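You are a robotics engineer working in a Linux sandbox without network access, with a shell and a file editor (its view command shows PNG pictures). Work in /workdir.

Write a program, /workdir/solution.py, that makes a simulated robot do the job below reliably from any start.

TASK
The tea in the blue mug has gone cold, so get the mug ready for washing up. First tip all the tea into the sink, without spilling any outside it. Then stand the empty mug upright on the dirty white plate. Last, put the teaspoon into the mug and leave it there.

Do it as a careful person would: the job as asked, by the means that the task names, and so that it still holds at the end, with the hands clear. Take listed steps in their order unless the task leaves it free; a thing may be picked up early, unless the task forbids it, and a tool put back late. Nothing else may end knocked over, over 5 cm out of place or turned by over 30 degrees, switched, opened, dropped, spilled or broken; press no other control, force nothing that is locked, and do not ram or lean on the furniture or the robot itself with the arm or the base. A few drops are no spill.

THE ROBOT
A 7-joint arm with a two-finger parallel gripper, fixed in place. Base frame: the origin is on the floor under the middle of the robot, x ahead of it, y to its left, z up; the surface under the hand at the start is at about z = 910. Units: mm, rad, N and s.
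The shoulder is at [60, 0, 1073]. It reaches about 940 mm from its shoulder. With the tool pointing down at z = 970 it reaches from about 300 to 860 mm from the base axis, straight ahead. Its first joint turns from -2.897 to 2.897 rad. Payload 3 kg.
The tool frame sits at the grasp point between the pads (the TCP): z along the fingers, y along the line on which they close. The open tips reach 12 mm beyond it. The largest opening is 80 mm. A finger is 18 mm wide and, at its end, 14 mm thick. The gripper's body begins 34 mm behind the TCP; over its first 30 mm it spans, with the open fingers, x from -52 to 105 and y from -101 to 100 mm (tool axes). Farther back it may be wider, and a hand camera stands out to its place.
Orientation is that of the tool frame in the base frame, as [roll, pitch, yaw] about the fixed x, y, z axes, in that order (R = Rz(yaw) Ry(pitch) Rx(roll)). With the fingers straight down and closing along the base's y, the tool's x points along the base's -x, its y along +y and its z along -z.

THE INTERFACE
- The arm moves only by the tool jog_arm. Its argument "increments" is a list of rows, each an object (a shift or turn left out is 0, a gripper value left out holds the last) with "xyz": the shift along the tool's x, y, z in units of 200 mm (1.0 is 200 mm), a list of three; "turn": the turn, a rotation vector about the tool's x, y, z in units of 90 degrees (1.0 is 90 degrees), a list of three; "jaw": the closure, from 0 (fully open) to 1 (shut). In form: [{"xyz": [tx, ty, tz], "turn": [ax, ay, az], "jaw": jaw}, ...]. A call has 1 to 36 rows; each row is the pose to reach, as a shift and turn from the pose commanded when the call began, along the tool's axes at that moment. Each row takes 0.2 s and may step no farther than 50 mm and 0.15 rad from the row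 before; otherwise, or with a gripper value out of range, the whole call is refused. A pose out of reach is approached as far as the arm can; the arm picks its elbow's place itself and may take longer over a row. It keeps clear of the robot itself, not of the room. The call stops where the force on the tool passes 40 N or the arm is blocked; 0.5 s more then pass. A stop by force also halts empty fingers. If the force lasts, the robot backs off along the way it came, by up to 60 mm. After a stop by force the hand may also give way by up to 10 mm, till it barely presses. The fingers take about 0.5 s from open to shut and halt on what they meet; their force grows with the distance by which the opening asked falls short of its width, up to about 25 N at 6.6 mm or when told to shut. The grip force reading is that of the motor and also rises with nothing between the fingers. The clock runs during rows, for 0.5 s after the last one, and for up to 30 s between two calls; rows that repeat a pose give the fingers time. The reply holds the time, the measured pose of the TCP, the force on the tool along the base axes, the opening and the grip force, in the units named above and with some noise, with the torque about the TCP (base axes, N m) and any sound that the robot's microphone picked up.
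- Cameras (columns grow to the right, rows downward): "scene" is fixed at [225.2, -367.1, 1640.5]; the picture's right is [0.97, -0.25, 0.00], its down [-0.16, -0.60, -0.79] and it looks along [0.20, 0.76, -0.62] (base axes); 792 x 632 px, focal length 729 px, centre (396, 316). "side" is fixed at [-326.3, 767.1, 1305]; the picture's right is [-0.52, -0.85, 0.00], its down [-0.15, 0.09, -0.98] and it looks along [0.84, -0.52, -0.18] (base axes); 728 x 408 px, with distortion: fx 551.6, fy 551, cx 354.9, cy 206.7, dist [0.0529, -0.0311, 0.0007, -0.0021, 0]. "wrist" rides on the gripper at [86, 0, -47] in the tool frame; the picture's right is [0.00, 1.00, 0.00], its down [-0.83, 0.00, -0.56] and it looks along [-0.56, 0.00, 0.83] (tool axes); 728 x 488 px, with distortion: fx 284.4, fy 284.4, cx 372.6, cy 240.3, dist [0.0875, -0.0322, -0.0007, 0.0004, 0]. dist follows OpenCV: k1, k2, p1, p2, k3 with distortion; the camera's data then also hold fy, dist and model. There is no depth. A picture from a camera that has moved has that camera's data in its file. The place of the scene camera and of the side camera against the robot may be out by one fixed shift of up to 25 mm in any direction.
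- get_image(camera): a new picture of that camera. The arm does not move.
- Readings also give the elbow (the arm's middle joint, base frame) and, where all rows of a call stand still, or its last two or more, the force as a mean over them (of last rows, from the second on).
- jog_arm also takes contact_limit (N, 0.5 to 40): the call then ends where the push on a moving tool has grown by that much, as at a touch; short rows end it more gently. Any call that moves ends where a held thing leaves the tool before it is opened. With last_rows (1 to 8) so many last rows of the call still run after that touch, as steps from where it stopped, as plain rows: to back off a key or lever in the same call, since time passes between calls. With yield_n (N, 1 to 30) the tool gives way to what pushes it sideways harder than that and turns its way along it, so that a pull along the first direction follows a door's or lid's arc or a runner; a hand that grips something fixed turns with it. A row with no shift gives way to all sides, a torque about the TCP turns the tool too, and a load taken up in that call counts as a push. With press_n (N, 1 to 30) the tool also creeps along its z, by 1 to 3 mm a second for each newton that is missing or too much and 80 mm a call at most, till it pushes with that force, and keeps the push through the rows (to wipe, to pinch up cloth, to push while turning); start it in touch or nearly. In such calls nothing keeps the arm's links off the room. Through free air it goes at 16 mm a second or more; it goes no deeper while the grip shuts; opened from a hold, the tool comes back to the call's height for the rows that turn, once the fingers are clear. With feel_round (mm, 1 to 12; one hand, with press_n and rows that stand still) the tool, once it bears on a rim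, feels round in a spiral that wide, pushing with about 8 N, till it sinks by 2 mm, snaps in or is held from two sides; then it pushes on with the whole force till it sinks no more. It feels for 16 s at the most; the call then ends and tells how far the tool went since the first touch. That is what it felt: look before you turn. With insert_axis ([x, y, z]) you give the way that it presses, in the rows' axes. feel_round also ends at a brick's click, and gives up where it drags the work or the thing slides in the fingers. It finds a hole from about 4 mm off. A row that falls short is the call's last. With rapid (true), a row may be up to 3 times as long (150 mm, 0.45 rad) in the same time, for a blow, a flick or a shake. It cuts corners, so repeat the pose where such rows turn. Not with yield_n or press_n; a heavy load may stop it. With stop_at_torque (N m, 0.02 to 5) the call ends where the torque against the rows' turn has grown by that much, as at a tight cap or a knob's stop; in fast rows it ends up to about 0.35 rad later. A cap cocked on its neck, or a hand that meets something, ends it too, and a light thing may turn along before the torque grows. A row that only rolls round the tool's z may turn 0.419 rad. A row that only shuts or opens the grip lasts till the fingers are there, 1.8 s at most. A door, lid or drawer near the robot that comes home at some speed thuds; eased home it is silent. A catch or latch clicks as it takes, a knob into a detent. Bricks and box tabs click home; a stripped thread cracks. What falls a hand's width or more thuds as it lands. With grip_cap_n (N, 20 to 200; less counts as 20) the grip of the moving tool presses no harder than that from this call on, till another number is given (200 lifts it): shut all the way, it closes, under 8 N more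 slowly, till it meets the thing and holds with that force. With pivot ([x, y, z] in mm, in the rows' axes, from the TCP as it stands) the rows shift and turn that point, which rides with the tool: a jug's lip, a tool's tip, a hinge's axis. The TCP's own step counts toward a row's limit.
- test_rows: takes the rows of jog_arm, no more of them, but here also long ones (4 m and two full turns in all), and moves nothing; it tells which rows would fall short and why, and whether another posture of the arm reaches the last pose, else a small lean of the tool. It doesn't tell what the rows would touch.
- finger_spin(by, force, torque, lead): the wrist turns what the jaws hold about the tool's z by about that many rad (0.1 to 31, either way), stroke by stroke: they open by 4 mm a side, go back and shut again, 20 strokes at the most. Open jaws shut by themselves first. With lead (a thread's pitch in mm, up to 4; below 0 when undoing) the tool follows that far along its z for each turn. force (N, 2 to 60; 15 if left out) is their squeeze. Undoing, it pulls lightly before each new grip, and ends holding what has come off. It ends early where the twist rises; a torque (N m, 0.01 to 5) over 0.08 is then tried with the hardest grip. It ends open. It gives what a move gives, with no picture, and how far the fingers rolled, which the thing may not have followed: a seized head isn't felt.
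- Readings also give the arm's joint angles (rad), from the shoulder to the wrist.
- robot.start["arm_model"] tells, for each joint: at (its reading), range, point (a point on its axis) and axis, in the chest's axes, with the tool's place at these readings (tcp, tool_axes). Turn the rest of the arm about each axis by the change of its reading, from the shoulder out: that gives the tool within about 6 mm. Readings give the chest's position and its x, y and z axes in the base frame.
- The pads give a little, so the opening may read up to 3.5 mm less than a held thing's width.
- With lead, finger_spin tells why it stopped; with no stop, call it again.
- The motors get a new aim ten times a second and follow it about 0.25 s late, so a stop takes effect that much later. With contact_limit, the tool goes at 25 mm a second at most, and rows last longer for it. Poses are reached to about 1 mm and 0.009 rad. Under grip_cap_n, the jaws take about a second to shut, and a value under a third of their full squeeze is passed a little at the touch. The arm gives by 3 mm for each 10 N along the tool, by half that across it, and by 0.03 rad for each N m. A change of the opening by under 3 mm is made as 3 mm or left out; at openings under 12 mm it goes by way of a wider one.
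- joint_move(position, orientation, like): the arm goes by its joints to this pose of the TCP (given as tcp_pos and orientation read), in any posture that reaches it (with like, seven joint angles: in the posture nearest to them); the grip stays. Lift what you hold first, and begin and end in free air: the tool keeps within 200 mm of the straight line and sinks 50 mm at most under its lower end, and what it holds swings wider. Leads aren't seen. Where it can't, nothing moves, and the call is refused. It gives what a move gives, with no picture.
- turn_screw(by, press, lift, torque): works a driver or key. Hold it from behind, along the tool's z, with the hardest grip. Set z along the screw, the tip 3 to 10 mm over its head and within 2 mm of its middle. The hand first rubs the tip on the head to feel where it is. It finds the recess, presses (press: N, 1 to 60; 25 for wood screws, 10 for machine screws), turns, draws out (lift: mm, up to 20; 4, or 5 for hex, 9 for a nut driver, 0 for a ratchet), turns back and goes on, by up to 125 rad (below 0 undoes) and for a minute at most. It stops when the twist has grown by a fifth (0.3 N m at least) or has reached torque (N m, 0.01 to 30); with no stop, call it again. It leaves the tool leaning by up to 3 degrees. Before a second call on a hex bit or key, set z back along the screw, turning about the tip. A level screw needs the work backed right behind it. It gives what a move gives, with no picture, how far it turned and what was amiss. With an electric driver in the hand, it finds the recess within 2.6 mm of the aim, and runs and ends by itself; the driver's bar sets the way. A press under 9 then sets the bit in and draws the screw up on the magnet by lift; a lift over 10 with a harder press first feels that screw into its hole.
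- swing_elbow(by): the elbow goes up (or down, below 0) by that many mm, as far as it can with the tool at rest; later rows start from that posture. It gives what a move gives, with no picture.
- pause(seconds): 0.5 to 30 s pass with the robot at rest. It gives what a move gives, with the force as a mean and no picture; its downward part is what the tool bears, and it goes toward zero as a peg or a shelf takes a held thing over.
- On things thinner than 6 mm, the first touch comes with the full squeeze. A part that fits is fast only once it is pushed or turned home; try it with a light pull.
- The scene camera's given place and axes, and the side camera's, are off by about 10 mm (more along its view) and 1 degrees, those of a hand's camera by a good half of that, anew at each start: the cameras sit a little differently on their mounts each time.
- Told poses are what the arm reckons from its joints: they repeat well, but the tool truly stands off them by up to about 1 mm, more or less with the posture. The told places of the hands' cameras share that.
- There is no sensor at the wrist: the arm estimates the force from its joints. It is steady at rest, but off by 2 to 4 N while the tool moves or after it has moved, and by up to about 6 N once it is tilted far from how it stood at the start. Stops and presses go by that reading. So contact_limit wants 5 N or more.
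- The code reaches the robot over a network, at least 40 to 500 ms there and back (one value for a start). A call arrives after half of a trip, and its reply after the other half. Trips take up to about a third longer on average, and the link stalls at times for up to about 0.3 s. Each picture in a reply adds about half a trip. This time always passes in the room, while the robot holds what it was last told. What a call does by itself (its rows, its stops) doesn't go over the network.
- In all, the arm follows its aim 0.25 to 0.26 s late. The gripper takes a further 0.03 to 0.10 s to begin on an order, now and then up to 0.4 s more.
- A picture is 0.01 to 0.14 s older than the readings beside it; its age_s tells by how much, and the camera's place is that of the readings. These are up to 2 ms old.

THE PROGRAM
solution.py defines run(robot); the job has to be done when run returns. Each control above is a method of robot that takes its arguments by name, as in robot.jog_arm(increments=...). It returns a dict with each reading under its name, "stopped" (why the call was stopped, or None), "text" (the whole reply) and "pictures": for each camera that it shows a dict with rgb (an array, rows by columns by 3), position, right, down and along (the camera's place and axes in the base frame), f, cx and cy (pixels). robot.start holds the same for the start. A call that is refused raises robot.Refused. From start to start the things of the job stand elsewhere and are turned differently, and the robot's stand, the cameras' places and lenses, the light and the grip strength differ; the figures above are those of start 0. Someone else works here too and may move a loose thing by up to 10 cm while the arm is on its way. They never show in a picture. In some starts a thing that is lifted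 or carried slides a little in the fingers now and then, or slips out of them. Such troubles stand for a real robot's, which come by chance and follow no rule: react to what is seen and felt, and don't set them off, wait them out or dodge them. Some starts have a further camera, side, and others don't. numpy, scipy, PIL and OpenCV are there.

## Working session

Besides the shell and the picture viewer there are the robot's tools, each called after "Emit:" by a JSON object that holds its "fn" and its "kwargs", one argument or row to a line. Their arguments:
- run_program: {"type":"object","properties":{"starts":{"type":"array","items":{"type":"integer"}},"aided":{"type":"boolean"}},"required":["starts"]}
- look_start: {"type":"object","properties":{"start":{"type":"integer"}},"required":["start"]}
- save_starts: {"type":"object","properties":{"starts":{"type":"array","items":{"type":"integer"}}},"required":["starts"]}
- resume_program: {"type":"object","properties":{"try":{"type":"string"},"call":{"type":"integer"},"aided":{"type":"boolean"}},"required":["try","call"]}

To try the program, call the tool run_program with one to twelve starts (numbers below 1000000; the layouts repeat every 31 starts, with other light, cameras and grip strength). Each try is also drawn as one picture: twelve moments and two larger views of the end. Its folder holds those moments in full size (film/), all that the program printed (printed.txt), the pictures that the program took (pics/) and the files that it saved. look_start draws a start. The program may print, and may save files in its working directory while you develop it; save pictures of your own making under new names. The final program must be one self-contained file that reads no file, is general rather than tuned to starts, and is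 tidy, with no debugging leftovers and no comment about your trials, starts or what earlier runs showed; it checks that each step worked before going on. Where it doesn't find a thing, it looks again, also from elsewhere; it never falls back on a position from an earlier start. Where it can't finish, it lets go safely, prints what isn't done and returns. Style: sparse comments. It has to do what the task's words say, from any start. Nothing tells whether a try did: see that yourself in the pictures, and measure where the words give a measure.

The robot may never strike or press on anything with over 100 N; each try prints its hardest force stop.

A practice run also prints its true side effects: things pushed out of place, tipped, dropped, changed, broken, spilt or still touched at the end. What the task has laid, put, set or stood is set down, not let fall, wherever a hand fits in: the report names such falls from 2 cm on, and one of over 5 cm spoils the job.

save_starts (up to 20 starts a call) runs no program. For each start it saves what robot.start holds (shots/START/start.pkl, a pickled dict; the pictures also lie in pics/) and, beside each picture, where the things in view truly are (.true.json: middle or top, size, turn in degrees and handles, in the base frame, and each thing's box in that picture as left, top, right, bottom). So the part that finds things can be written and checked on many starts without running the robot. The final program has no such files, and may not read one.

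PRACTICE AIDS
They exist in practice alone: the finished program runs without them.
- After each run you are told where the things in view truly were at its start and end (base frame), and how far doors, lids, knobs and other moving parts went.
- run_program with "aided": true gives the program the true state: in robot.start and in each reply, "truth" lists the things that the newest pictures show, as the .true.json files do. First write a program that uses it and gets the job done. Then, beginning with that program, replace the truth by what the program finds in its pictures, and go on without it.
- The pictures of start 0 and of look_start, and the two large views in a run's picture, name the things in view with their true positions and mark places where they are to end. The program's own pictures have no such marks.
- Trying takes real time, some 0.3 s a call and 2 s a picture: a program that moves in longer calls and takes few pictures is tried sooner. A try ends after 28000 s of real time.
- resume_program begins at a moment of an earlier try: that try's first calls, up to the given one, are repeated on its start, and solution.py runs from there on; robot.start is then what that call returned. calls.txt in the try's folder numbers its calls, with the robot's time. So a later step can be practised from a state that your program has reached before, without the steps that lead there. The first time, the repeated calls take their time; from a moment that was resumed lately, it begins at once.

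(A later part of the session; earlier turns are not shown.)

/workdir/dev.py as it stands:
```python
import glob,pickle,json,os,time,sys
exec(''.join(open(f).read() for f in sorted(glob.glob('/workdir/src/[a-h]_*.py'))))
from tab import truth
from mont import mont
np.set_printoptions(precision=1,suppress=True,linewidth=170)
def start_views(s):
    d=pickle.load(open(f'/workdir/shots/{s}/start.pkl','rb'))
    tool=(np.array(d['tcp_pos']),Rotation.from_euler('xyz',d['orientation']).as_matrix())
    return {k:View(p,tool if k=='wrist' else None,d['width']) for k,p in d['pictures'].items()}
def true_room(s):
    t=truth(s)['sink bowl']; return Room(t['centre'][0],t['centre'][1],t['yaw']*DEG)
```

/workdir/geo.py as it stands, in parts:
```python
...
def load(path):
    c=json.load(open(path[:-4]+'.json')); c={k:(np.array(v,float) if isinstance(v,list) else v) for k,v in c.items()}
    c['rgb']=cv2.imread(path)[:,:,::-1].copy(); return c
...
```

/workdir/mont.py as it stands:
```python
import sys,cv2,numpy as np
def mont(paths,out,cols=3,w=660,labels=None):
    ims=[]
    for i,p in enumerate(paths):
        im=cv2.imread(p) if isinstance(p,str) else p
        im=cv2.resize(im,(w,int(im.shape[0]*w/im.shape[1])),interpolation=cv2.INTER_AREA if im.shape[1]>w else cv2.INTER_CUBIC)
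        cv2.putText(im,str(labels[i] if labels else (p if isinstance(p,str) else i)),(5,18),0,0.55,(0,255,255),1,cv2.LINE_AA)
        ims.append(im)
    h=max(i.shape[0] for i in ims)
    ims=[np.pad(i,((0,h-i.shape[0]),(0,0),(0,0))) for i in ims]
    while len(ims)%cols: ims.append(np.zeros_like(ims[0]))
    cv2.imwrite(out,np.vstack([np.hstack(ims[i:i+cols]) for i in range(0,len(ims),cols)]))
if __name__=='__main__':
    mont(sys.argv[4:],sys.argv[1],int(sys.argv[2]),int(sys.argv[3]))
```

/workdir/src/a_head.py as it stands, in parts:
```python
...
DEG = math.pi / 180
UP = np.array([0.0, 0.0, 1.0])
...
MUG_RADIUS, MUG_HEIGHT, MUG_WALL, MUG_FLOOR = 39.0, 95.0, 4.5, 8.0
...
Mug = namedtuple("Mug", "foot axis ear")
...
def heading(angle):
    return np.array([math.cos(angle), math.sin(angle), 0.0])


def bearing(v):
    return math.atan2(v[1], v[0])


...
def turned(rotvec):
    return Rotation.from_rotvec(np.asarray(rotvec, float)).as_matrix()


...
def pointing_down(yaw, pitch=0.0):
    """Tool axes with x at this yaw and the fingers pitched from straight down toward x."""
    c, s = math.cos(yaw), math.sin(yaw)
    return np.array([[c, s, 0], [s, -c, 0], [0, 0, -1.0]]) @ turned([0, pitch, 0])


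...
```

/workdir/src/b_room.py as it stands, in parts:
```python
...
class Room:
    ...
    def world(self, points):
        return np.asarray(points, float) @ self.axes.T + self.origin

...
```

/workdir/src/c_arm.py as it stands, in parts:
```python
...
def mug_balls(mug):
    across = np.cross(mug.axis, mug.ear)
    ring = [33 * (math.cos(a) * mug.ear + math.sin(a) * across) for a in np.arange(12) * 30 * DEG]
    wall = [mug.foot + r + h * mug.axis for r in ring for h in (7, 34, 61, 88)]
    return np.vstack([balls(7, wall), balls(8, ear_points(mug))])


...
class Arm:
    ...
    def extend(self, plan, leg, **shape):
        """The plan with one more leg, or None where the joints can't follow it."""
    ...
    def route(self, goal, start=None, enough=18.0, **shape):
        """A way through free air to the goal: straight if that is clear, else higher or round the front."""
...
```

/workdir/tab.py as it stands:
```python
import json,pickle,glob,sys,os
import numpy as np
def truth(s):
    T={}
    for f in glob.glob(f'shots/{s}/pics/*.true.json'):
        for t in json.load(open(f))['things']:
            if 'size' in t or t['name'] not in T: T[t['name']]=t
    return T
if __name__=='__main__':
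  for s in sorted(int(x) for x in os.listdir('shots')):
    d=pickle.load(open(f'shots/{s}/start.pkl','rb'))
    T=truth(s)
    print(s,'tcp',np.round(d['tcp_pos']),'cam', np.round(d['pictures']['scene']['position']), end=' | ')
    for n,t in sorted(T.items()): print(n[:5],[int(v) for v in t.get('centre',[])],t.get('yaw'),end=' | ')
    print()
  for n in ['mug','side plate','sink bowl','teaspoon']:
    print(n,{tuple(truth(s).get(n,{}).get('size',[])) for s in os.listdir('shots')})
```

Emit:
{"fn": "run_program", "kwargs": {
  "starts": [1,3],
  "aided": true
}}

```text
start 1: the program crashed; ended at 68 s after 29 calls; force stops 0; side effects: counter sink tap spout was changed; tea mug is still touched; picture: runs/008_start1/film.png
truly, at the start (base frame, mm): mug middle [324.0, 435.0, 957.0], turned 45.0 degrees; sink bowl middle [257.0, 779.0, 752.0], turned -45.0 degrees; side plate middle [477.0, 282.0, 920.0], turned -78.0 degrees; teaspoon middle [445.0, 537.0, 917.0], turned -164.0 degrees
truly, at the end (base frame, mm): mug middle [247.0, 736.0, 982.0], turned 2.0 degrees; sink bowl middle [257.0, 779.0, 752.0], turned -45.0 degrees; side plate middle [477.0, 282.0, 920.0], turned -78.0 degrees; teaspoon middle [445.0, 537.0, 917.0], turned -164.0 degrees; tap spout middle [349.0, 917.0, 1182.0], turned to -25.2 degrees (shut 0.0, open 60.0); tap lever middle [464.0, 902.0, 982.0], turned to 0.0 degrees (shut 0.0, open 40.0); plug middle [296.0, 1062.0, 926.0], turned -45.0 degrees; soap pump middle [594.0, 701.0, 1037.0], slid to -0.0 (shut 0.0, open 13.0); mug middle [-158.0, 945.0, 957.0], turned -165.0 degrees
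truly, parts that move: tap spout turns from 0 (shut) to 60 (open) degrees: 0 at the start, -25.2 to 11.6 on the way, -25.2 at the end; soap pump slides from 0 (shut) to 13 (open) mm: -0 at the start, -0 to -0 on the way, -0 at the end; tap lever turns from 0 (shut) to 40 (open) degrees: 0 at the start, 0 to 0 on the way, 0 at the end
support 0.6592356687898089
shut t 35.7 z 989.8 w 5.0 26.0 Fz 0.9 mug [324.0, 435.0, 958.0] yaw 44.0 tilt 0 intool [-18. -35.  32.] ['mean force: [2.04, -0.75, 0.68]']
lift t 38.0 z 1013.9 w 5.0 25.6 Fz -4.5 mug [324.0, 436.0, 981.0] yaw 44.0 tilt 2 intool [-19. -34.  33.] 
pour plan 16 (-19, np.float64(0.76))
pour plan 21 (-15, np.float64(0.7))
pour plan -2 (-30, np.float64(0.54))
over t 44.6 z 1012.3 w 5.0 25.7 Fz -5.4 mug [247.0, 736.0, 980.0] yaw 4.0 tilt 1 intool [-19. -34.  33.] 
pour70 t 53.2 z 1047.1 w 5.0 26.5 Fz -3.8 mug [233.0, 757.0, 999.0] yaw 23.0 tilt 71 intool [-19. -35.  33.] 
pour105 t 57.8 z 1067.3 w 4.6 26.3 Fz -3.3 mug [242.0, 743.0, 1037.0] yaw 43.0 tilt 106 intool [-19. -36.  32.] 
poured t 61.2 z 1067.1 w 4.6 26.5 Fz -3.4 mug [242.0, 743.0, 1037.0] yaw 43.0 tilt 106 intool [-19. -35.  32.] ['mean force: [-0.73, 1.57, -3.42]']
back t 67.2 z 1013.4 w 4.6 25.5 Fz -2.9 mug [248.0, 737.0, 981.0] yaw 2.0 tilt 2 intool [-20. -35.  32.] 
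Traceback (most recent call last):
  File "solution.py", line 720, in run
    Job(robot).main()
    ~~~~~~~~~~~~~~~^^
  File "solution.py", line 657, in main
    s.go(shifted(pose,UP*45-pose[1][:,1]*75-pose[1][:,0]*30),step=32); s.look('plate_side'); s.say('side','mug')
    ~~~~^^^^^^^^^^^^^^^^^^^^^^^^^^^^^^^^^^^^^^^^^^^^^^^^^^^^^^^^^^^^^
  File "solution.py", line 597, in go
    if p is None: raise Failure('no route')
                  ^^^^^^^^^^^^^^^^^^^^^^^^^
<run_path>.Failure: no route

start 3: the program ran to its end; ended at 124 s after 65 calls; force stops 0; side effects: counter sink tap spout was changed; picture: runs/008_start3/film.png
truly, at the start (base frame, mm): mug middle [305.0, 301.0, 957.0], turned -127.0 degrees; sink bowl middle [222.0, 673.0, 752.0], turned -45.0 degrees; side plate middle [503.0, 129.0, 920.0], turned 43.0 degrees; teaspoon middle [385.0, 228.0, 917.0], turned -143.0 degrees; soap pump middle [559.0, 595.0, 1037.0], slid to -0.0 (shut 0.0, open 13.0)
truly, at the end (base frame, mm): mug middle [506.0, 113.0, 964.0], turned -76.0 degrees; sink bowl middle [222.0, 673.0, 752.0], turned -45.0 degrees; side plate middle [503.0, 129.0, 920.0], turned 43.0 degrees; teaspoon middle [517.0, 137.0, 984.0], turned -166.0 degrees; steel milk jug middle [595.0, -69.0, 965.0], turned -145.0 degrees; lid middle [796.0, 103.0, 1111.0], turned -40.0 degrees; long life milk carton middle [796.0, 103.0, 1011.0], turned -40.0 degrees; dish brush middle [636.0, 424.0, 930.0], turned 135.0 degrees; lid middle [796.0, 358.0, 1017.0], turned -45.0 degrees; tea tin middle [796.0, 358.0, 966.0], turned -45.0 degrees; washing-up liquid middle [704.0, 506.0, 1022.0], turned -35.0 degrees
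truly, parts that move: soap pump slides from 0 (shut) to 13 (open) mm: -0 at the start, -0 to -0 on the way, -0 at the end; tap spout turns from 0 (shut) to 60 (open) degrees: 0 at the start, -25.7 to 12.5 on the way, -25.7 at the end; tap lever turns from 0 (shut) to 40 (open) degrees: 0 at the start, 0 to 0 on the way, 0 at the end; left service counter cupboard door turns from 0 (shut) to 94 (open) degrees: 0 at the start, 0 to 0 on the way, 0 at the end
74523
shut t 35.4 z 989.7 w 6.0 28.7 Fz 1.7 mug [306.0, 301.0, 958.0] yaw -125.0 tilt 0 intool [ 15. -47.  32.] ['mean force: [0.12, -0.99, 1.53]']
lift t 37.5 z 1013.6 w 5.7 27.7 Fz -4.6 mug [306.0, 302.0, 981.0] yaw -125.0 tilt 2 intool [ 14. -46.  33.] 
pour plan 16 (-19, np.float64(0.53))
pour plan 20 (-15, np.float64(0.52))
pour plan -2 (-30, np.float64(0.53))
over t 43.5 z 1013.5 w 5.7 27.3 Fz -4.9 mug [170.0, 631.0, 980.0] yaw -144.0 tilt 2 intool [ 15. -46.  33.] 
pour70 t 51.2 z 1047.3 w 5.7 28.1 Fz -3.0 mug [159.0, 647.0, 1008.0] yaw -145.0 tilt 71 intool [ 14. -46.  33.] 
pour105 t 55.8 z 1067.0 w 5.7 28.0 Fz -3.7 mug [173.0, 628.0, 1047.0] yaw -145.0 tilt 106 intool [ 14. -46.  33.] 
poured t 59.1 z 1066.9 w 5.7 27.6 Fz -3.6 mug [173.0, 628.0, 1047.0] yaw -145.0 tilt 106 intool [ 14. -46.  33.] ['mean force: [1.08, 1.79, -3.64]']
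back t 64.9 z 1014.0 w 5.7 27.8 Fz -2.9 mug [172.0, 631.0, 981.0] yaw -145.0 tilt 2 intool [ 14. -46.  33.] 
side t 74.2 z 1038.9 w 5.7 27.9 Fz -4.0 mug [587.0, 115.0, 1006.0] yaw -75.0 tilt 2 intool [ 14. -46.  33.] 
overplate t 76.7 z 1020.1 w 5.7 28.2 Fz -2.3 mug [507.0, 112.0, 987.0] yaw -75.0 tilt 2 intool [ 14. -46.  33.] 
down t 79.8 z 997.3 w 5.7 28.3 Fz -1.8 mug [507.0, 112.0, 964.0] yaw -75.0 tilt 1 intool [ 15. -46.  34.] ["stopped in row 9: the force on the tool changed by as much as was asked; the commanded pose now lies on the row's line, as far along as the tool got"]
left t 83.7 z 1047.0 w 29.7 0.0 Fz 0.0 mug [506.0, 113.0, 964.0] yaw -76.0 tilt 0 intool [ 15. -45.  83.] 
spoon grip 9 36 40 0 110 0.96
touch t 94.6 z 925.2 w 29.7 0.1 Fz 1.1  ["stopped in row 11: the force on the tool changed by as much as was asked; the commanded pose now lies on the row's line, as far along as the tool got"]
shut t 97.9 z 926.3 w 6.9 27.7 Fz -0.1 teaspoon [384.0, 228.0, 917.0] yaw -143.0 tilt 0 intool [21.  0. 30.] ['mean force: [0.71, 1.18, -0.08]']
lift t 100.2 z 966.1 w 6.9 27.4 Fz -0.2 teaspoon [385.0, 228.0, 957.0] yaw -143.0 tilt 0 intool [21. -0. 29.] 
insert 39 0.01 0.27 2
back t 106.9 z 1130.0 w 6.9 28.3 Fz -1.1 teaspoon [469.0, 123.0, 1094.0] yaw -166.0 tilt 70 intool [21. -0. 30.] 
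low t 115.2 z 1029.5 w 6.9 28.0 Fz -0.8 teaspoon [509.0, 135.0, 994.0] yaw -167.0 tilt 70 intool [21.  0. 29.] 
away t 120.2 z 1082.3 w 24.0 0.1 Fz -0.8 teaspoon [517.0, 137.0, 984.0] yaw -166.0 tilt 62 intool [ 19.   1. 102.] 
 t 120.2 z 1082.3 w 24.0 0.1 Fz -0.8 mug [506.0, 113.0, 964.0] yaw -76.0 tilt 0 intool [ 44. -20. 111.]
```

```bash
cd /workdir && cat > t_pour.py <<'E'
from dev import *
class Fake:
    def __init__(s,n): s.start=pickle.load(open(f'shots/{n}/start.pkl','rb'))
held=Mug(np.array([0,-37,79.]),-UP,heading(160*DEG))
l=np.array([-math.sin(35*DEG),-math.cos(35*DEG),0]); lip=held.foot+held.axis*MUG_HEIGHT+MUG_RADIUS*l
res={}
for n in (14,15,4,12):
  a=Arm(Fake(n)); room=a.room=true_room(n); a.width=5; a.load=mug_balls(held)
  for dd,x,y in itertools.product((175,190,205),(40,70,100),(-70,-90,-110)):
    d=room.yaw+dd*DEG; R0=pointing_down(d+math.pi+bearing(l))
    def tilt(th):
        R=turned(np.cross(-UP,heading(d))*th)@R0
        z=np.interp(th/DEG,[0,30,60,80,105],[120,85,50,55,95])
        return room.world([x,y,z])-R@lip,R
    p=a.route(tilt(0)); 
    p=p and p._replace(clearance=math.inf)
    p2=a.extend(p,lambda u:tilt(u*105*DEG))
    res.setdefault((dd,x,y),[]).append((round(p2.clearance),round(p2.slack,2)) if p2 else None)
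for k,v in res.items(): print(k,[(a,float(b)) if x else None for x in v for a,b in [x or (0,0)]])
E
python3 t_pour.py
```

```text
(175, 40, -70) [(-12, 0.08), (-12, 0.24), (-12, 0.07), (-12, 0.08)]
(175, 40, -90) [(7, 0.08), (7, 0.24), (7, 0.07), (7, 0.08)]
(175, 40, -110) [(26, 0.09), (26, 0.25), (26, 0.07), (26, 0.07)]
(175, 70, -70) [(-17, 0.15), (-17, 0.37), (-17, 0.07), None]
(175, 70, -90) [(3, 0.25), (3, 0.41), (3, 0.12), (3, 0.08)]
(175, 70, -110) [(23, 0.31), (23, 0.46), (23, 0.1), (23, 0.06)]
(175, 100, -70) [None, (-17, 0.52), None, None]
(175, 100, -90) [(2, 0.47), (2, 0.59), (2, 0.3), (2, 0.09)]
(175, 100, -110) [(21, 0.63), (21, 0.67), (21, 0.07), (21, 0.17)]
(190, 40, -70) [(-4, 0.39), (-4, 0.49), (-4, 0.09), (-4, 0.15)]
(190, 40, -90) [(16, 0.42), (16, 0.54), (16, 0.06), (16, 0.13)]
(190, 40, -110) [(34, 0.47), (34, 0.59), (34, 0.14), (34, 0.12)]
(190, 70, -70) [(2, 0.51), (2, 0.58), (2, 0.22), (2, 0.28)]
(190, 70, -90) [(20, 0.58), (20, 0.64), (20, 0.22), (20, 0.28)]
(190, 70, -110) [(34, 0.66), (34, 0.68), (34, 0.21), (34, 0.29)]
(190, 100, -70) [(6, 0.64), (6, 0.67), (6, 0.41), (6, 0.45)]
(190, 100, -90) [(25, 0.68), (25, 0.68), (25, 0.46), (25, 0.5)]
(190, 100, -110) [(34, 0.66), (34, 0.68), (34, 0.57), (34, 0.57)]
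(205, 40, -70) [(-3, 0.54), (-3, 0.5), (-3, 0.36), (-3, 0.41)]
(205, 40, -90) [(16, 0.59), (16, 0.56), (16, 0.36), (16, 0.42)]
(205, 40, -110) [(21, 0.65), (21, 0.62), (21, 0.35), (21, 0.43)]
(205, 70, -70) [(10, 0.62), (10, 0.55), (10, 0.49), (10, 0.52)]
(205, 70, -90) [(28, 0.66), (28, 0.63), (28, 0.53), (28, 0.55)]
(205, 70, -110) [(21, 0.65), (21, 0.69), (21, 0.56), (21, 0.59)]
(205, 100, -70) [(22, 0.68), (22, 0.61), (22, 0.6), (22, 0.64)]
(205, 100, -90) [(35, 0.67), (35, 0.69), (35, 0.58), (35, 0.7)]
(205, 100, -110) [(21, 0.65), (21, 0.69), (21, 0.56), (21, 0.77)]
```

```bash
cd /workdir && ls -la . src runs && wc -l src/*.py aided1.py && cat src/a_head.py src/b_room.py
```

```text
.:
total 128
drwxr-xr-x  8 agent agent  4096 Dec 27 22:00 .
drwxr-xr-x 22 root  root   4096 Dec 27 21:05 ..
-rw-r--r--  1 agent agent 10399 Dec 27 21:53 aided1.py
-rw-r--r--  1 agent agent  2134 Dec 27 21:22 base.py
-rw-r--r--  1 agent agent   596 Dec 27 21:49 dev.py
-rw-r--r--  1 agent agent   917 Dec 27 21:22 ex1.py
-rw-r--r--  1 agent agent  1762 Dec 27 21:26 ex2.py
-rw-r--r--  1 agent agent  2850 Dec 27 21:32 ex3.py
-rw-r--r--  1 agent agent  1238 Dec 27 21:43 ex4.py
-rw-r--r--  1 agent agent  1494 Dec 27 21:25 geo.py
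-rw-r--r--  1 agent agent  2076 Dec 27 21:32 kin.py
-rw-r--r--  1 agent agent   790 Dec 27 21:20 mont.py
drwxr-xr-x  2 agent agent  4096 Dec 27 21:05 pics
drwxr-xr-x  9 agent agent  4096 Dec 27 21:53 runs
drwxr-xr-x 42 agent agent  4096 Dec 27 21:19 shots
-rw-r--r--  1 agent agent 36374 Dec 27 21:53 solution.py
drwxr-xr-x  2 agent agent  4096 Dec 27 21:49 src
drwxr-xr-x  3 agent agent  4096 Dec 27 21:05 start0
-rw-r--r--  1 agent agent   988 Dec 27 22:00 t_pour.py
-rw-r--r--  1 agent agent   364 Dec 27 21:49 t_sink.py
-rw-r--r--  1 agent agent   767 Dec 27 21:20 tab.py
drwxr-xr-x  2 agent agent  4096 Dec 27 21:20 v

runs:
total 36
drwxr-xr-x 9 agent agent 4096 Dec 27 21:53 .
drwxr-xr-x 8 agent agent 4096 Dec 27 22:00 ..
drwxr-xr-x 4 agent agent 4096 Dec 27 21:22 003_start0
drwxr-xr-x 4 agent agent 4096 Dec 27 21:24 004_start0
drwxr-xr-x 4 agent agent 4096 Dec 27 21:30 005_start0
drwxr-xr-x 4 agent agent 4096 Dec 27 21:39 006_start0
drwxr-xr-x 4 agent agent 4096 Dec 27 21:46 007_start13
drwxr-xr-x 4 agent agent 4096 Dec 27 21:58 008_start1
drwxr-xr-x 4 agent agent 4096 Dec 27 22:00 008_start3

src:
total 44
drwxr-xr-x 2 agent agent  4096 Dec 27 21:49 .
drwxr-xr-x 8 agent agent  4096 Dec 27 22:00 ..
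-rw-r--r-- 1 agent agent  3238 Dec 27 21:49 a_head.py
-rw-r--r-- 1 agent agent  2846 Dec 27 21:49 b_room.py
-rw-r--r-- 1 agent agent 11015 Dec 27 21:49 c_arm.py
-rw-r--r-- 1 agent agent  4384 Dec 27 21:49 d_view.py
-rw-r--r-- 1 agent agent  4492 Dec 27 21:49 e_sink.py
  103 src/a_head.py
   62 src/b_room.py
  235 src/c_arm.py
   89 src/d_view.py
   79 src/e_sink.py
  152 aided1.py
  720 total
"""Tip the tea into the sink, stand the mug on the plate, put the teaspoon into the mug."""
import itertools
import math
from collections import namedtuple

import cv2
import numpy as np
from scipy import ndimage
from scipy.optimize import least_squares
from scipy.spatial import cKDTree
from scipy.spatial.transform import Rotation

DEG = math.pi / 180
UP = np.array([0.0, 0.0, 1.0])
COUNTER = 910.0

# Sizes of the things, in mm.
MUG_RADIUS, MUG_HEIGHT, MUG_WALL, MUG_FLOOR = 39.0, 95.0, 4.5, 8.0
MUG_EAR = np.array([[50, 85], [62, 81], [70, 72], [73, 60], [70, 48], [62, 37], [51, 29]], float)
PLATE_RADIUS, PLATE_HEIGHT, PLATE_FLOOR = 99.0, 20.0, 6.0
SPOON_LENGTH, BOWL_LENGTH, BOWL_WIDTH = 140.0, 47.0, 29.0

# The fitted kitchen, from the middle of the sink: x to the right, y to the back, z above the counter.
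BASIN = (-214, -190, 214, 187)
FLANGE = (-251, -223, 251, 282)
FRONT_EDGE, BACK_WALL, SIDE_WALL = -318, 308, 900
COUNTER_BOXES = np.array([
    [[-2000, FRONT_EDGE, -900], [BASIN[0], BACK_WALL, 2]],
    [[BASIN[2], FRONT_EDGE, -900], [SIDE_WALL, BACK_WALL, 0]],
    [[FLANGE[0], FRONT_EDGE, -900], [FLANGE[2], BASIN[1], 4]],
    [[FLANGE[0], BASIN[3], -900], [FLANGE[2], BACK_WALL, 4]],
    [[BASIN[0], BASIN[1], -900], [BASIN[2], BASIN[3], -150]]], float)
WALL_BOXES = np.array([
    [[-2000, BACK_WALL, -900], [2000, 900, 2000]],
    [[SIDE_WALL, -2000, -900], [2000, 900, 2000]],
    [[265, -35, 470], [SIDE_WALL, BACK_WALL, 1500]]], float)
PIPES = [
    (27, [[0, 218, 0], [0, 218, 280]]),
    (18, [[0, 218, 280], [0, 195, 338], [0, 135, 360], [0, 72, 338], [0, 45, 280], [0, 37, 225]]),
    (16, [[0, 220, 60], [58, 222, 60], [66, 224, 160]]),
    (24, [[314, 204, 0], [314, 204, 135]]),
    (9, [[314, 204, 140], [222, 104, 137]])]

# foot: middle of the base; axis: toward the opening; ear: toward the handle.
Mug = namedtuple("Mug", "foot axis ear")
# end: end of the handle; axis: toward the bowl.
Spoon = namedtuple("Spoon", "end axis")


class Failure(Exception):
    pass


def unit(v):
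    return np.asarray(v, float) / (np.linalg.norm(v) + 1e-12)


def heading(angle):
    return np.array([math.cos(angle), math.sin(angle), 0.0])


def bearing(v):
    return math.atan2(v[1], v[0])


def wrap(angle):
    return (angle + math.pi) % (2 * math.pi) - math.pi


def angle_between(a, b):
    return math.acos(np.clip(unit(a) @ unit(b), -1, 1))


def gap(a, b):
    """Distance between two points as seen from above."""
    return math.hypot(a[0] - b[0], a[1] - b[1])


def at_height(point, z):
    return np.array([point[0], point[1], z], float)


def turned(rotvec):
    return Rotation.from_rotvec(np.asarray(rotvec, float)).as_matrix()


def rotvec_of(matrix):
    return Rotation.from_matrix(matrix).as_rotvec()


def swing(a, b):
    """Shortest rotation vector that takes direction a to direction b."""
    return unit(np.cross(a, b)) * angle_between(a, b)


def pointing_down(yaw, pitch=0.0):
    """Tool axes with x at this yaw and the fingers pitched from straight down toward x."""
    c, s = math.cos(yaw), math.sin(yaw)
    return np.array([[c, s, 0], [s, -c, 0], [0, 0, -1.0]]) @ turned([0, pitch, 0])


def grid(*ranges):
    return np.stack(np.meshgrid(*ranges, indexing="ij"), -1).astype(float)


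# ---------------------------------------------------------------- room

def box_distance(points, boxes):
    excess = np.maximum(boxes[:, 0] - points[:, None], points[:, None] - boxes[:, 1])
    return (np.linalg.norm(np.maximum(excess, 0), axis=2) + np.minimum(excess.max(2), 0)).min(1)


def line_distance(points, corners):
    a, step = corners[:-1], np.diff(corners, axis=0)
    offset = points[:, None] - a
    along = np.clip((offset * step).sum(2) / (step * step).sum(1), 0, 1)
    return np.linalg.norm(offset - along[..., None] * step, axis=2).min(1)


def cylinder_distance(points, foot, axis, radius, height):
    along = (points - foot) @ axis
    side = np.linalg.norm(points - foot - along[:, None] * axis, axis=1) - radius
    end = np.maximum(-along, along - height)
    return np.hypot(np.maximum(side, 0), np.maximum(end, 0)) + np.minimum(np.maximum(side, end), 0)


def ear_points(mug):
    return mug.foot + MUG_EAR[:, :1] * mug.ear + MUG_EAR[:, 1:] * mug.axis


class Room:
    """The kitchen in the robot's frame, with the things last seen standing in it."""

    def __init__(self, x, y, yaw):
        self.origin, self.yaw = np.array([x, y, COUNTER]), yaw
        self.axes = turned([0, 0, yaw])
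        self.clutter = self.mug = self.plate = self.spoon = None

    def local(self, points):
        return (np.asarray(points, float) - self.origin) @ self.axes

    def world(self, points):
        return np.asarray(points, float) @ self.axes.T + self.origin

    def on_counter(self, points, margin=0.0):
        x, y = np.moveaxis(self.local(points)[..., :2], -1, 0)
        basin = (x > BASIN[0] - margin) & (x < BASIN[2] + margin) & (y > BASIN[1] - margin)
        return (y > FRONT_EDGE + margin) & (y < BACK_WALL - margin) & (x < SIDE_WALL - margin) & ~basin

    def distance(self, points, ignore=()):
        local = self.local(points)
        found = [box_distance(local, WALL_BOXES)]
        found += [line_distance(local, np.array(pipe, float)) - radius for radius, pipe in PIPES]
        if "counter" not in ignore:
            found.append(box_distance(local, COUNTER_BOXES))
        if self.clutter is not None:
            found.append(self.clutter.query(points, distance_upper_bound=150)[0] - 4)
        if self.mug is not None and "mug" not in ignore:
            found.append(cylinder_distance(points, self.mug.foot, self.mug.axis, MUG_RADIUS, MUG_HEIGHT))
            found.append(line_distance(points, ear_points(self.mug)) - 8)
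        if self.plate is not None and "plate" not in ignore:
            found.append(cylinder_distance(points, self.plate, UP, PLATE_RADIUS, PLATE_HEIGHT))
        if self.spoon is not None and "spoon" not in ignore:
            found.append(line_distance(points, self.spoon.end + np.outer([0, SPOON_LENGTH], self.spoon.axis)) - 9)
        return np.min(found, axis=0)
```

```bash
cd /workdir && cat src/c_arm.py src/d_view.py
```

```text
# ---------------------------------------------------------------- arm

def balls(radius, points):
    points = np.reshape(points, (-1, 3))
    return np.c_[points, np.full(len(points), radius)]


HAND_BALLS = np.vstack([
    balls(11, grid([-12, 12], np.linspace(-91, 91, 13), [-46])),
    balls(13, grid([-17, 17], np.linspace(-89, 89, 11), [-70, -100])),
    balls(10, grid([-43], [-16, 0, 16], [-46, -66, -86])),
    balls(8, [[40, 0, -86], [55, 0, -78], [70, 0, -70]]),
    balls(23, [[93, 0, -57]]),
    balls(28, [[25, -58, -128]]),
    balls(48, [[0, 0, -135], [0, 0, -170]]),
    balls(54, [[0, 0, -207], [0, 0, -245]])])
# Along the forearm and along the wrist's pitch axis, from the wrist; then the radius.
FOREARM_BALLS = np.array([[0, 0, 56], [0, 75, 55], [-60, 85, 45], [-120, 75, 45], [-200, 25, 62], [-290, 0, 64]], float)


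def finger_balls(opening):
    side = np.array([[7, 5, 8], [7, -6, 8], [12, -17, 9], [17, -28, 10]], float)
    return np.array([[x, sign * (opening / 2 + y), z, radius]
                     for y, z, radius in side for sign in (-1, 1) for x in (-3, 3)])


def mug_balls(mug):
    across = np.cross(mug.axis, mug.ear)
    ring = [33 * (math.cos(a) * mug.ear + math.sin(a) * across) for a in np.arange(12) * 30 * DEG]
    wall = [mug.foot + r + h * mug.axis for r in ring for h in (7, 34, 61, 88)]
    return np.vstack([balls(7, wall), balls(8, ear_points(mug))])


def spoon_balls(spoon):
    return np.vstack([balls(6, spoon.end + np.outer(np.arange(5, 95, 12), spoon.axis)),
                      balls(13, spoon.end + np.outer([105, 116, 127], spoon.axis))])


def yaw_and_lean(axes):
    lean = swing(-UP, axes[:, 2])
    return bearing((turned(-lean) @ axes)[:, 0]), lean


def straight(start, goal, laps=0):
    """A leg maps 0..1 to a pose (position, axes); this one goes straight, with laps extra full turns."""
    (yaw0, lean0), (yaw1, lean1) = yaw_and_lean(start[1]), yaw_and_lean(goal[1])
    spin = wrap(yaw1 - yaw0) + 2 * math.pi * laps
    return lambda u: (start[0] + u * (goal[0] - start[0]),
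                      turned(lean0 + u * (lean1 - lean0)) @ pointing_down(yaw0 + u * spin))


def shifted(pose, by):
    return pose[0] + by, pose[1]


def steps_needed(leg, step, turn):
    poses = [leg(u) for u in np.linspace(0, 1, 9)]
    return 8 * max(max(np.linalg.norm(b[0] - a[0]) / step, np.linalg.norm(rotvec_of(a[1].T @ b[1])) / turn)
                   for a, b in zip(poses, poses[1:]))


class Chain:
    """The arm's kinematics, from the model that the robot gives."""

    def __init__(self, start):
        model, chest = start["arm_model"], np.array(start["chest position"])
        self.zero = np.array(model["at"])
        self.low, self.high = np.array(model["range"]).T
        self.points = np.array(model["point"]) + chest
        self.axes = np.array([unit(a) for a in model["axis"]])
        self.tcp = np.array(model["tcp"]) + chest
        self.tool = Rotation.from_matrix(np.array(model["tool_axes"]).T).as_matrix()

    def forward(self, joints):
        turns = turned(self.axes * (joints - self.zero)[:, None])
        total, shift = np.eye(3), np.zeros(3)
        points, axes = np.empty((7, 3)), np.empty((7, 3))
        for i in range(7):
            points[i], axes[i] = total @ self.points[i] + shift, total @ self.axes[i]
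            total = total @ turns[i]
            shift = points[i] - total @ self.points[i]
        return total @ self.tcp + shift, total @ self.tool, points, axes

    def follow(self, joints, pose):
        """Joints nearest to the given ones that reach the pose well inside their ranges, or None."""
        for _ in range(10):
            tcp, tool, points, axes = self.forward(joints)
            error = np.r_[(pose[0] - tcp) / 300, rotvec_of(pose[1] @ tool.T)]
            if np.abs(error).max() < 2e-3:
                return joints
            free = np.ones(7)
            jacobian = np.vstack([np.cross(axes, tcp - points).T / 300, axes.T])
            for _ in range(3):
                part = jacobian * free
                step = part.T @ np.linalg.solve(part @ part.T + 1e-3 * np.eye(6), error)
                stuck = ((joints + step > self.high - 0.06) & (step > 0)) | ((joints + step < self.low + 0.06) & (step < 0))
                if not stuck.any():
                    break
                free[stuck] = 0
            joints = joints + step * ~stuck * min(1, 0.25 / (np.abs(step).max() + 1e-9))
        return None

    def slack(self, joints):
        return np.minimum(joints - self.low, self.high - joints).min()

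    def forearm_balls(self, joints):
        _, _, points, axes = self.forward(joints)
        return np.c_[points[5] + FOREARM_BALLS[:, :2] @ axes[4:6], FOREARM_BALLS[:, 2]]


Plan = namedtuple("Plan", "legs pose joints clearance slack")


class Arm:
    def __init__(self, robot):
        self.robot, self.chain = robot, Chain(robot.start)
        self.room = None
        self.load = np.empty((0, 4))
        self.read(robot.start)

    def read(self, reply):
        self.reply = reply
        self.tcp = np.array(reply["tcp_pos"], float)
        self.axes = Rotation.from_euler("xyz", reply["orientation"]).as_matrix()
        self.joints = np.array(reply["joint angles"], float)
        self.width = reply["width"]

    @property
    def pose(self):
        return self.tcp, self.axes

    def here(self):
        return Plan([], self.pose, self.joints, math.inf, math.inf)

    def clearance(self, poses, touch=(), opening=None, load=None):
        """Least room round the hand at these poses; fingers and load may meet what touch names."""
        tips = np.vstack([finger_balls(self.width if opening is None else opening), self.load if load is None else load])
        least = math.inf
        for shape, ignore in ((HAND_BALLS, ()), (tips, touch)):
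            centres = np.vstack([tcp + shape[:, :3] @ axes.T for tcp, axes in poses])
            least = min(least, (self.room.distance(centres, ignore) - np.tile(shape[:, 3], len(poses))).min())
        return least

    def extend(self, plan, leg, **shape):
        """The plan with one more leg, or None where the joints can't follow it."""
        if plan is None:
            return None
        poses = [leg(u) for u in np.linspace(0, 1, 2 + int(steps_needed(leg, 22, 0.13)))]
        joints, slack, links = plan.joints, plan.slack, []
        for pose in poses[1:]:
            joints = self.chain.follow(joints, pose)
            if joints is None:
                return None
            slack = min(slack, self.chain.slack(joints))
            links.append(self.chain.forearm_balls(joints))
        links = np.vstack(links)
        clearance = min(plan.clearance, self.clearance(poses[1:], **shape),
                        (self.room.distance(links[:, :3]) - links[:, 3]).min())
        return Plan(plan.legs + [leg], poses[-1], joints, clearance, slack)

    def direct(self, plan, goal, **shape):
        return plan and self.extend(plan, straight(plan.pose, goal), **shape)

    def route(self, goal, start=None, enough=18.0, **shape):
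        """A way through free air to the goal: straight if that is clear, else higher or round the front."""
        start = (start or self.here())._replace(legs=[], clearance=math.inf, slack=math.inf)
        first, last = start.pose, goal
        enough = min(enough, self.clearance([first, last], **shape) - 1)
        spin = wrap(yaw_and_lean(last[1])[0] - yaw_and_lean(first[1])[0])
        middle = (self.chain.low[6] + self.chain.high[6]) / 2
        around = wrap(bearing(last[0]) - bearing(first[0]))
        laps = sorted((0, -1, 1), key=lambda n: abs(start.joints[6] + around - spin - 2 * math.pi * n - middle))[:2]
        laps = [n for n in laps if abs(start.joints[6] + around - spin - 2 * math.pi * n - middle) < 4.2]
        best = None
        for corners, n in itertools.product(self.detours(first, last), laps):
            legs, pose = [], first
            for point, turns in corners:
                after = (point, last[1] if turns else pose[1])
                legs.append(straight(pose, after, n if turns else 0))
                pose = after
            plan = start
            for leg in legs:
                plan = self.extend(plan, leg, **shape)
            if plan is not None and plan.clearance >= enough:
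                return plan
            if plan is not None and (best is None or plan.clearance > best.clearance):
                best = plan
        return best if best is not None and best.clearance >= min(enough, 6) else None

    def detours(self, first, last):
        """Corner points of possible routes; the flag marks the leg on which the hand turns."""
        a, b = first[0], last[0]
        yield [(b, True)]
        top = max(a[2], b[2])
        for z in (top, top + 45, top + 110):
            corners = [(at_height(a, z), False), (at_height(b, z), True), (b, False)]
            yield [c for c, before in zip(corners, [a] + [c[0] for c in corners]) if c[1] or np.linalg.norm(c[0] - before) > 1]
        for height in (160, 230):
            open_air = self.room.world([np.clip(self.room.local((a + b) / 2)[0], 150, 480), -170, height])
            yield [(open_air, True), (b, False)]
            yield [(open_air, False), (b, True)]
            if max(a[2], b[2]) < open_air[2]:
                yield [(at_height(a, open_air[2]), False), (open_air, False), (open_air, True),
                       (at_height(b, open_air[2]), False), (b, False)]

    def rows(self, poses):
        return [{"xyz": (self.axes.T @ (tcp - self.tcp) / 200).tolist(),
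                 "turn": (rotvec_of(self.axes.T @ axes) / (math.pi / 2)).tolist()} for tcp, axes in poses]

    def move(self, legs, step=42.0, turn=0.13, **options):
        """Run the legs with gentle starts and stops; False if the arm was stopped or fell short."""
        for leg in legs:
            rows = steps_needed(leg, step, turn) * math.pi / 2
            calls = 1 + int(rows / 36)
            eased = (1 - np.cos(np.linspace(0, math.pi, 2 + int(rows / calls))[1:])) / 2
            for call in range(calls):
                poses = [leg((call + u) / calls) for u in eased]
                lag = self.tcp - leg(call / calls)[0], rotvec_of(self.axes @ leg(call / calls)[1].T)
                poses = [(tcp + (1 - u) * lag[0], turned((1 - u) * lag[1]) @ axes) for (tcp, axes), u in zip(poses, eased)]
                self.read(self.robot.jog_arm(increments=self.rows(poses), **options))
                if self.reply["stopped"] or np.linalg.norm(self.tcp - poses[-1][0]) > 10 \
                        or np.linalg.norm(rotvec_of(self.axes.T @ poses[-1][1])) > 0.08:
                    return False
        return True

    def shift(self, by, **options):
        return self.move([straight(self.pose, shifted(self.pose, by))], **options)

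    def grip(self, opening):
        self.read(self.robot.jog_arm(increments=[{"jaw": 1 - opening / 80}] * 4))

    def wait(self, seconds):
        self.read(self.robot.pause(seconds=seconds))


# ---------------------------------------------------------------- pictures

class View:
    """A picture with its camera. A wrist picture also knows the tool's pose and hides the fingers."""

    def __init__(self, picture, tool=None, opening=0.0):
        self.rgb = np.asarray(picture["rgb"], np.float32)
        self.told = np.array(picture["position"], float), np.array([picture[k] for k in ("right", "down", "along")], float)
        self.origin, self.axes = self.told
        self.focal = np.array([picture["f"], picture.get("fy", picture["f"])], float)
        self.centre = np.array([picture["cx"], picture["cy"]], float)
        self.lens = np.array(picture.get("dist", np.zeros(5)), float)
        self.tool, self.opening = tool, opening
        self.open = np.ones(self.rgb.shape[:2], np.float32)
        if tool is not None:
            self.hide_fingers()
        self.make_maps()

    def remount(self, mount):
        """Apply a correction of the camera's mounting: a shift in mm and a turn in degrees, in its own axes."""
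        self.origin = self.told[0] + mount[:3] @ self.told[1]
        self.axes = turned(mount[3:] * DEG) @ self.told[1]
        return self

    def make_maps(self):
        smooth = cv2.GaussianBlur(self.rgb, (0, 0), 0.8)
        level = smooth.mean(2)
        plain = (np.ptp(smooth, axis=2) < 0.4 * level) & (level > np.median(level)) & (level < 240)
        cast = np.median(smooth[plain] / level[plain][:, None], axis=0) if plain.sum() > 500 else np.ones(3)
        red, green, blue = np.moveaxis(smooth / cast, 2, 0).astype(np.float32)
        self.light = np.log(level + 8)
        self.blue = (blue - red) / (blue + red + 10)
        self.red = (red - green) / (red + green + 16)

    def hide(self, points, margin):
        pixels = self.project(points).reshape(-1, 2)
        pixels = pixels[pixels[:, 0] > -1e3]
        if len(pixels) > 2:
            outline = cv2.convexHull(np.round(pixels).astype(np.int32))
            cv2.fillConvexPoly(self.open, outline, 0)
            cv2.polylines(self.open, [outline], True, 0, 2 * margin)

    def hide_fingers(self):
        tcp, axes = self.tool
        half = self.opening / 2
        for sign in (-1, 1):
            tip = grid([-9, 9], sign * (half + np.array([0, 13])), [-8, 12])
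            root = grid([-11, 11], sign * (half + np.array([8, 27])), [-38])
            self.hide(tcp + tip @ axes.T, 9)
            self.hide(tcp + np.vstack([tip[:, :, 0].reshape(-1, 3), root.reshape(-1, 3)]) @ axes.T, 9)

    def project(self, points):
        seen = (np.asarray(points, float) - self.origin) @ self.axes.T
        depth = np.maximum(seen[..., 2], 1e-3)
        x, y = np.clip(seen[..., 0] / depth, -9, 9), np.clip(seen[..., 1] / depth, -9, 9)
        k1, k2, p1, p2, k3 = self.lens
        square = x * x + y * y
        r2 = np.minimum(square, 2.4)
        scale = 1 + r2 * (k1 + r2 * (k2 + r2 * k3))
        bent = np.stack([x * scale + 2 * p1 * x * y + p2 * (r2 + 2 * x * x),
                         y * scale + 2 * p2 * x * y + p1 * (r2 + 2 * y * y)], -1)
        return np.where(((seen[..., 2] > 1) & (square < 9))[..., None], self.centre + self.focal * bent, -1e4)

    def pick(self, image, pixels):
        flat = pixels.reshape(-1, 2).astype(np.float32)
        padded = np.pad(flat, ((0, -len(flat) % 1024), (0, 0))).reshape(-1, 1024, 2)
        values = cv2.remap(image, padded[..., 0], padded[..., 1], cv2.INTER_LINEAR, borderMode=cv2.BORDER_REPLICATE)
        return values.reshape(-1)[:len(flat)].reshape(pixels.shape[:-1])

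    def visible(self, pixels):
        inside = ((pixels > 1) & (pixels < np.array(self.open.shape[::-1]) - 2)).all(-1)
        return inside & (self.pick(self.open, pixels) > 0.99)

    def sample(self, image, points):
        """The image's values at these points of the room, and whether each is in sight."""
        pixels = self.project(points)
        return self.pick(image, pixels), self.visible(pixels)

    def on_level(self, points, z):
        """Where the sight lines through the points meet the height z."""
        sight = points - self.origin
        return self.origin + sight * ((z - self.origin[2]) / np.minimum(sight[..., 2:], -1e-3))


def slope(image, sigma):
    """Gradient per cell, as the last axis."""
    return np.stack([ndimage.gaussian_filter(image, sigma, order=order) for order in ((1, 0), (0, 1))], -1)
```

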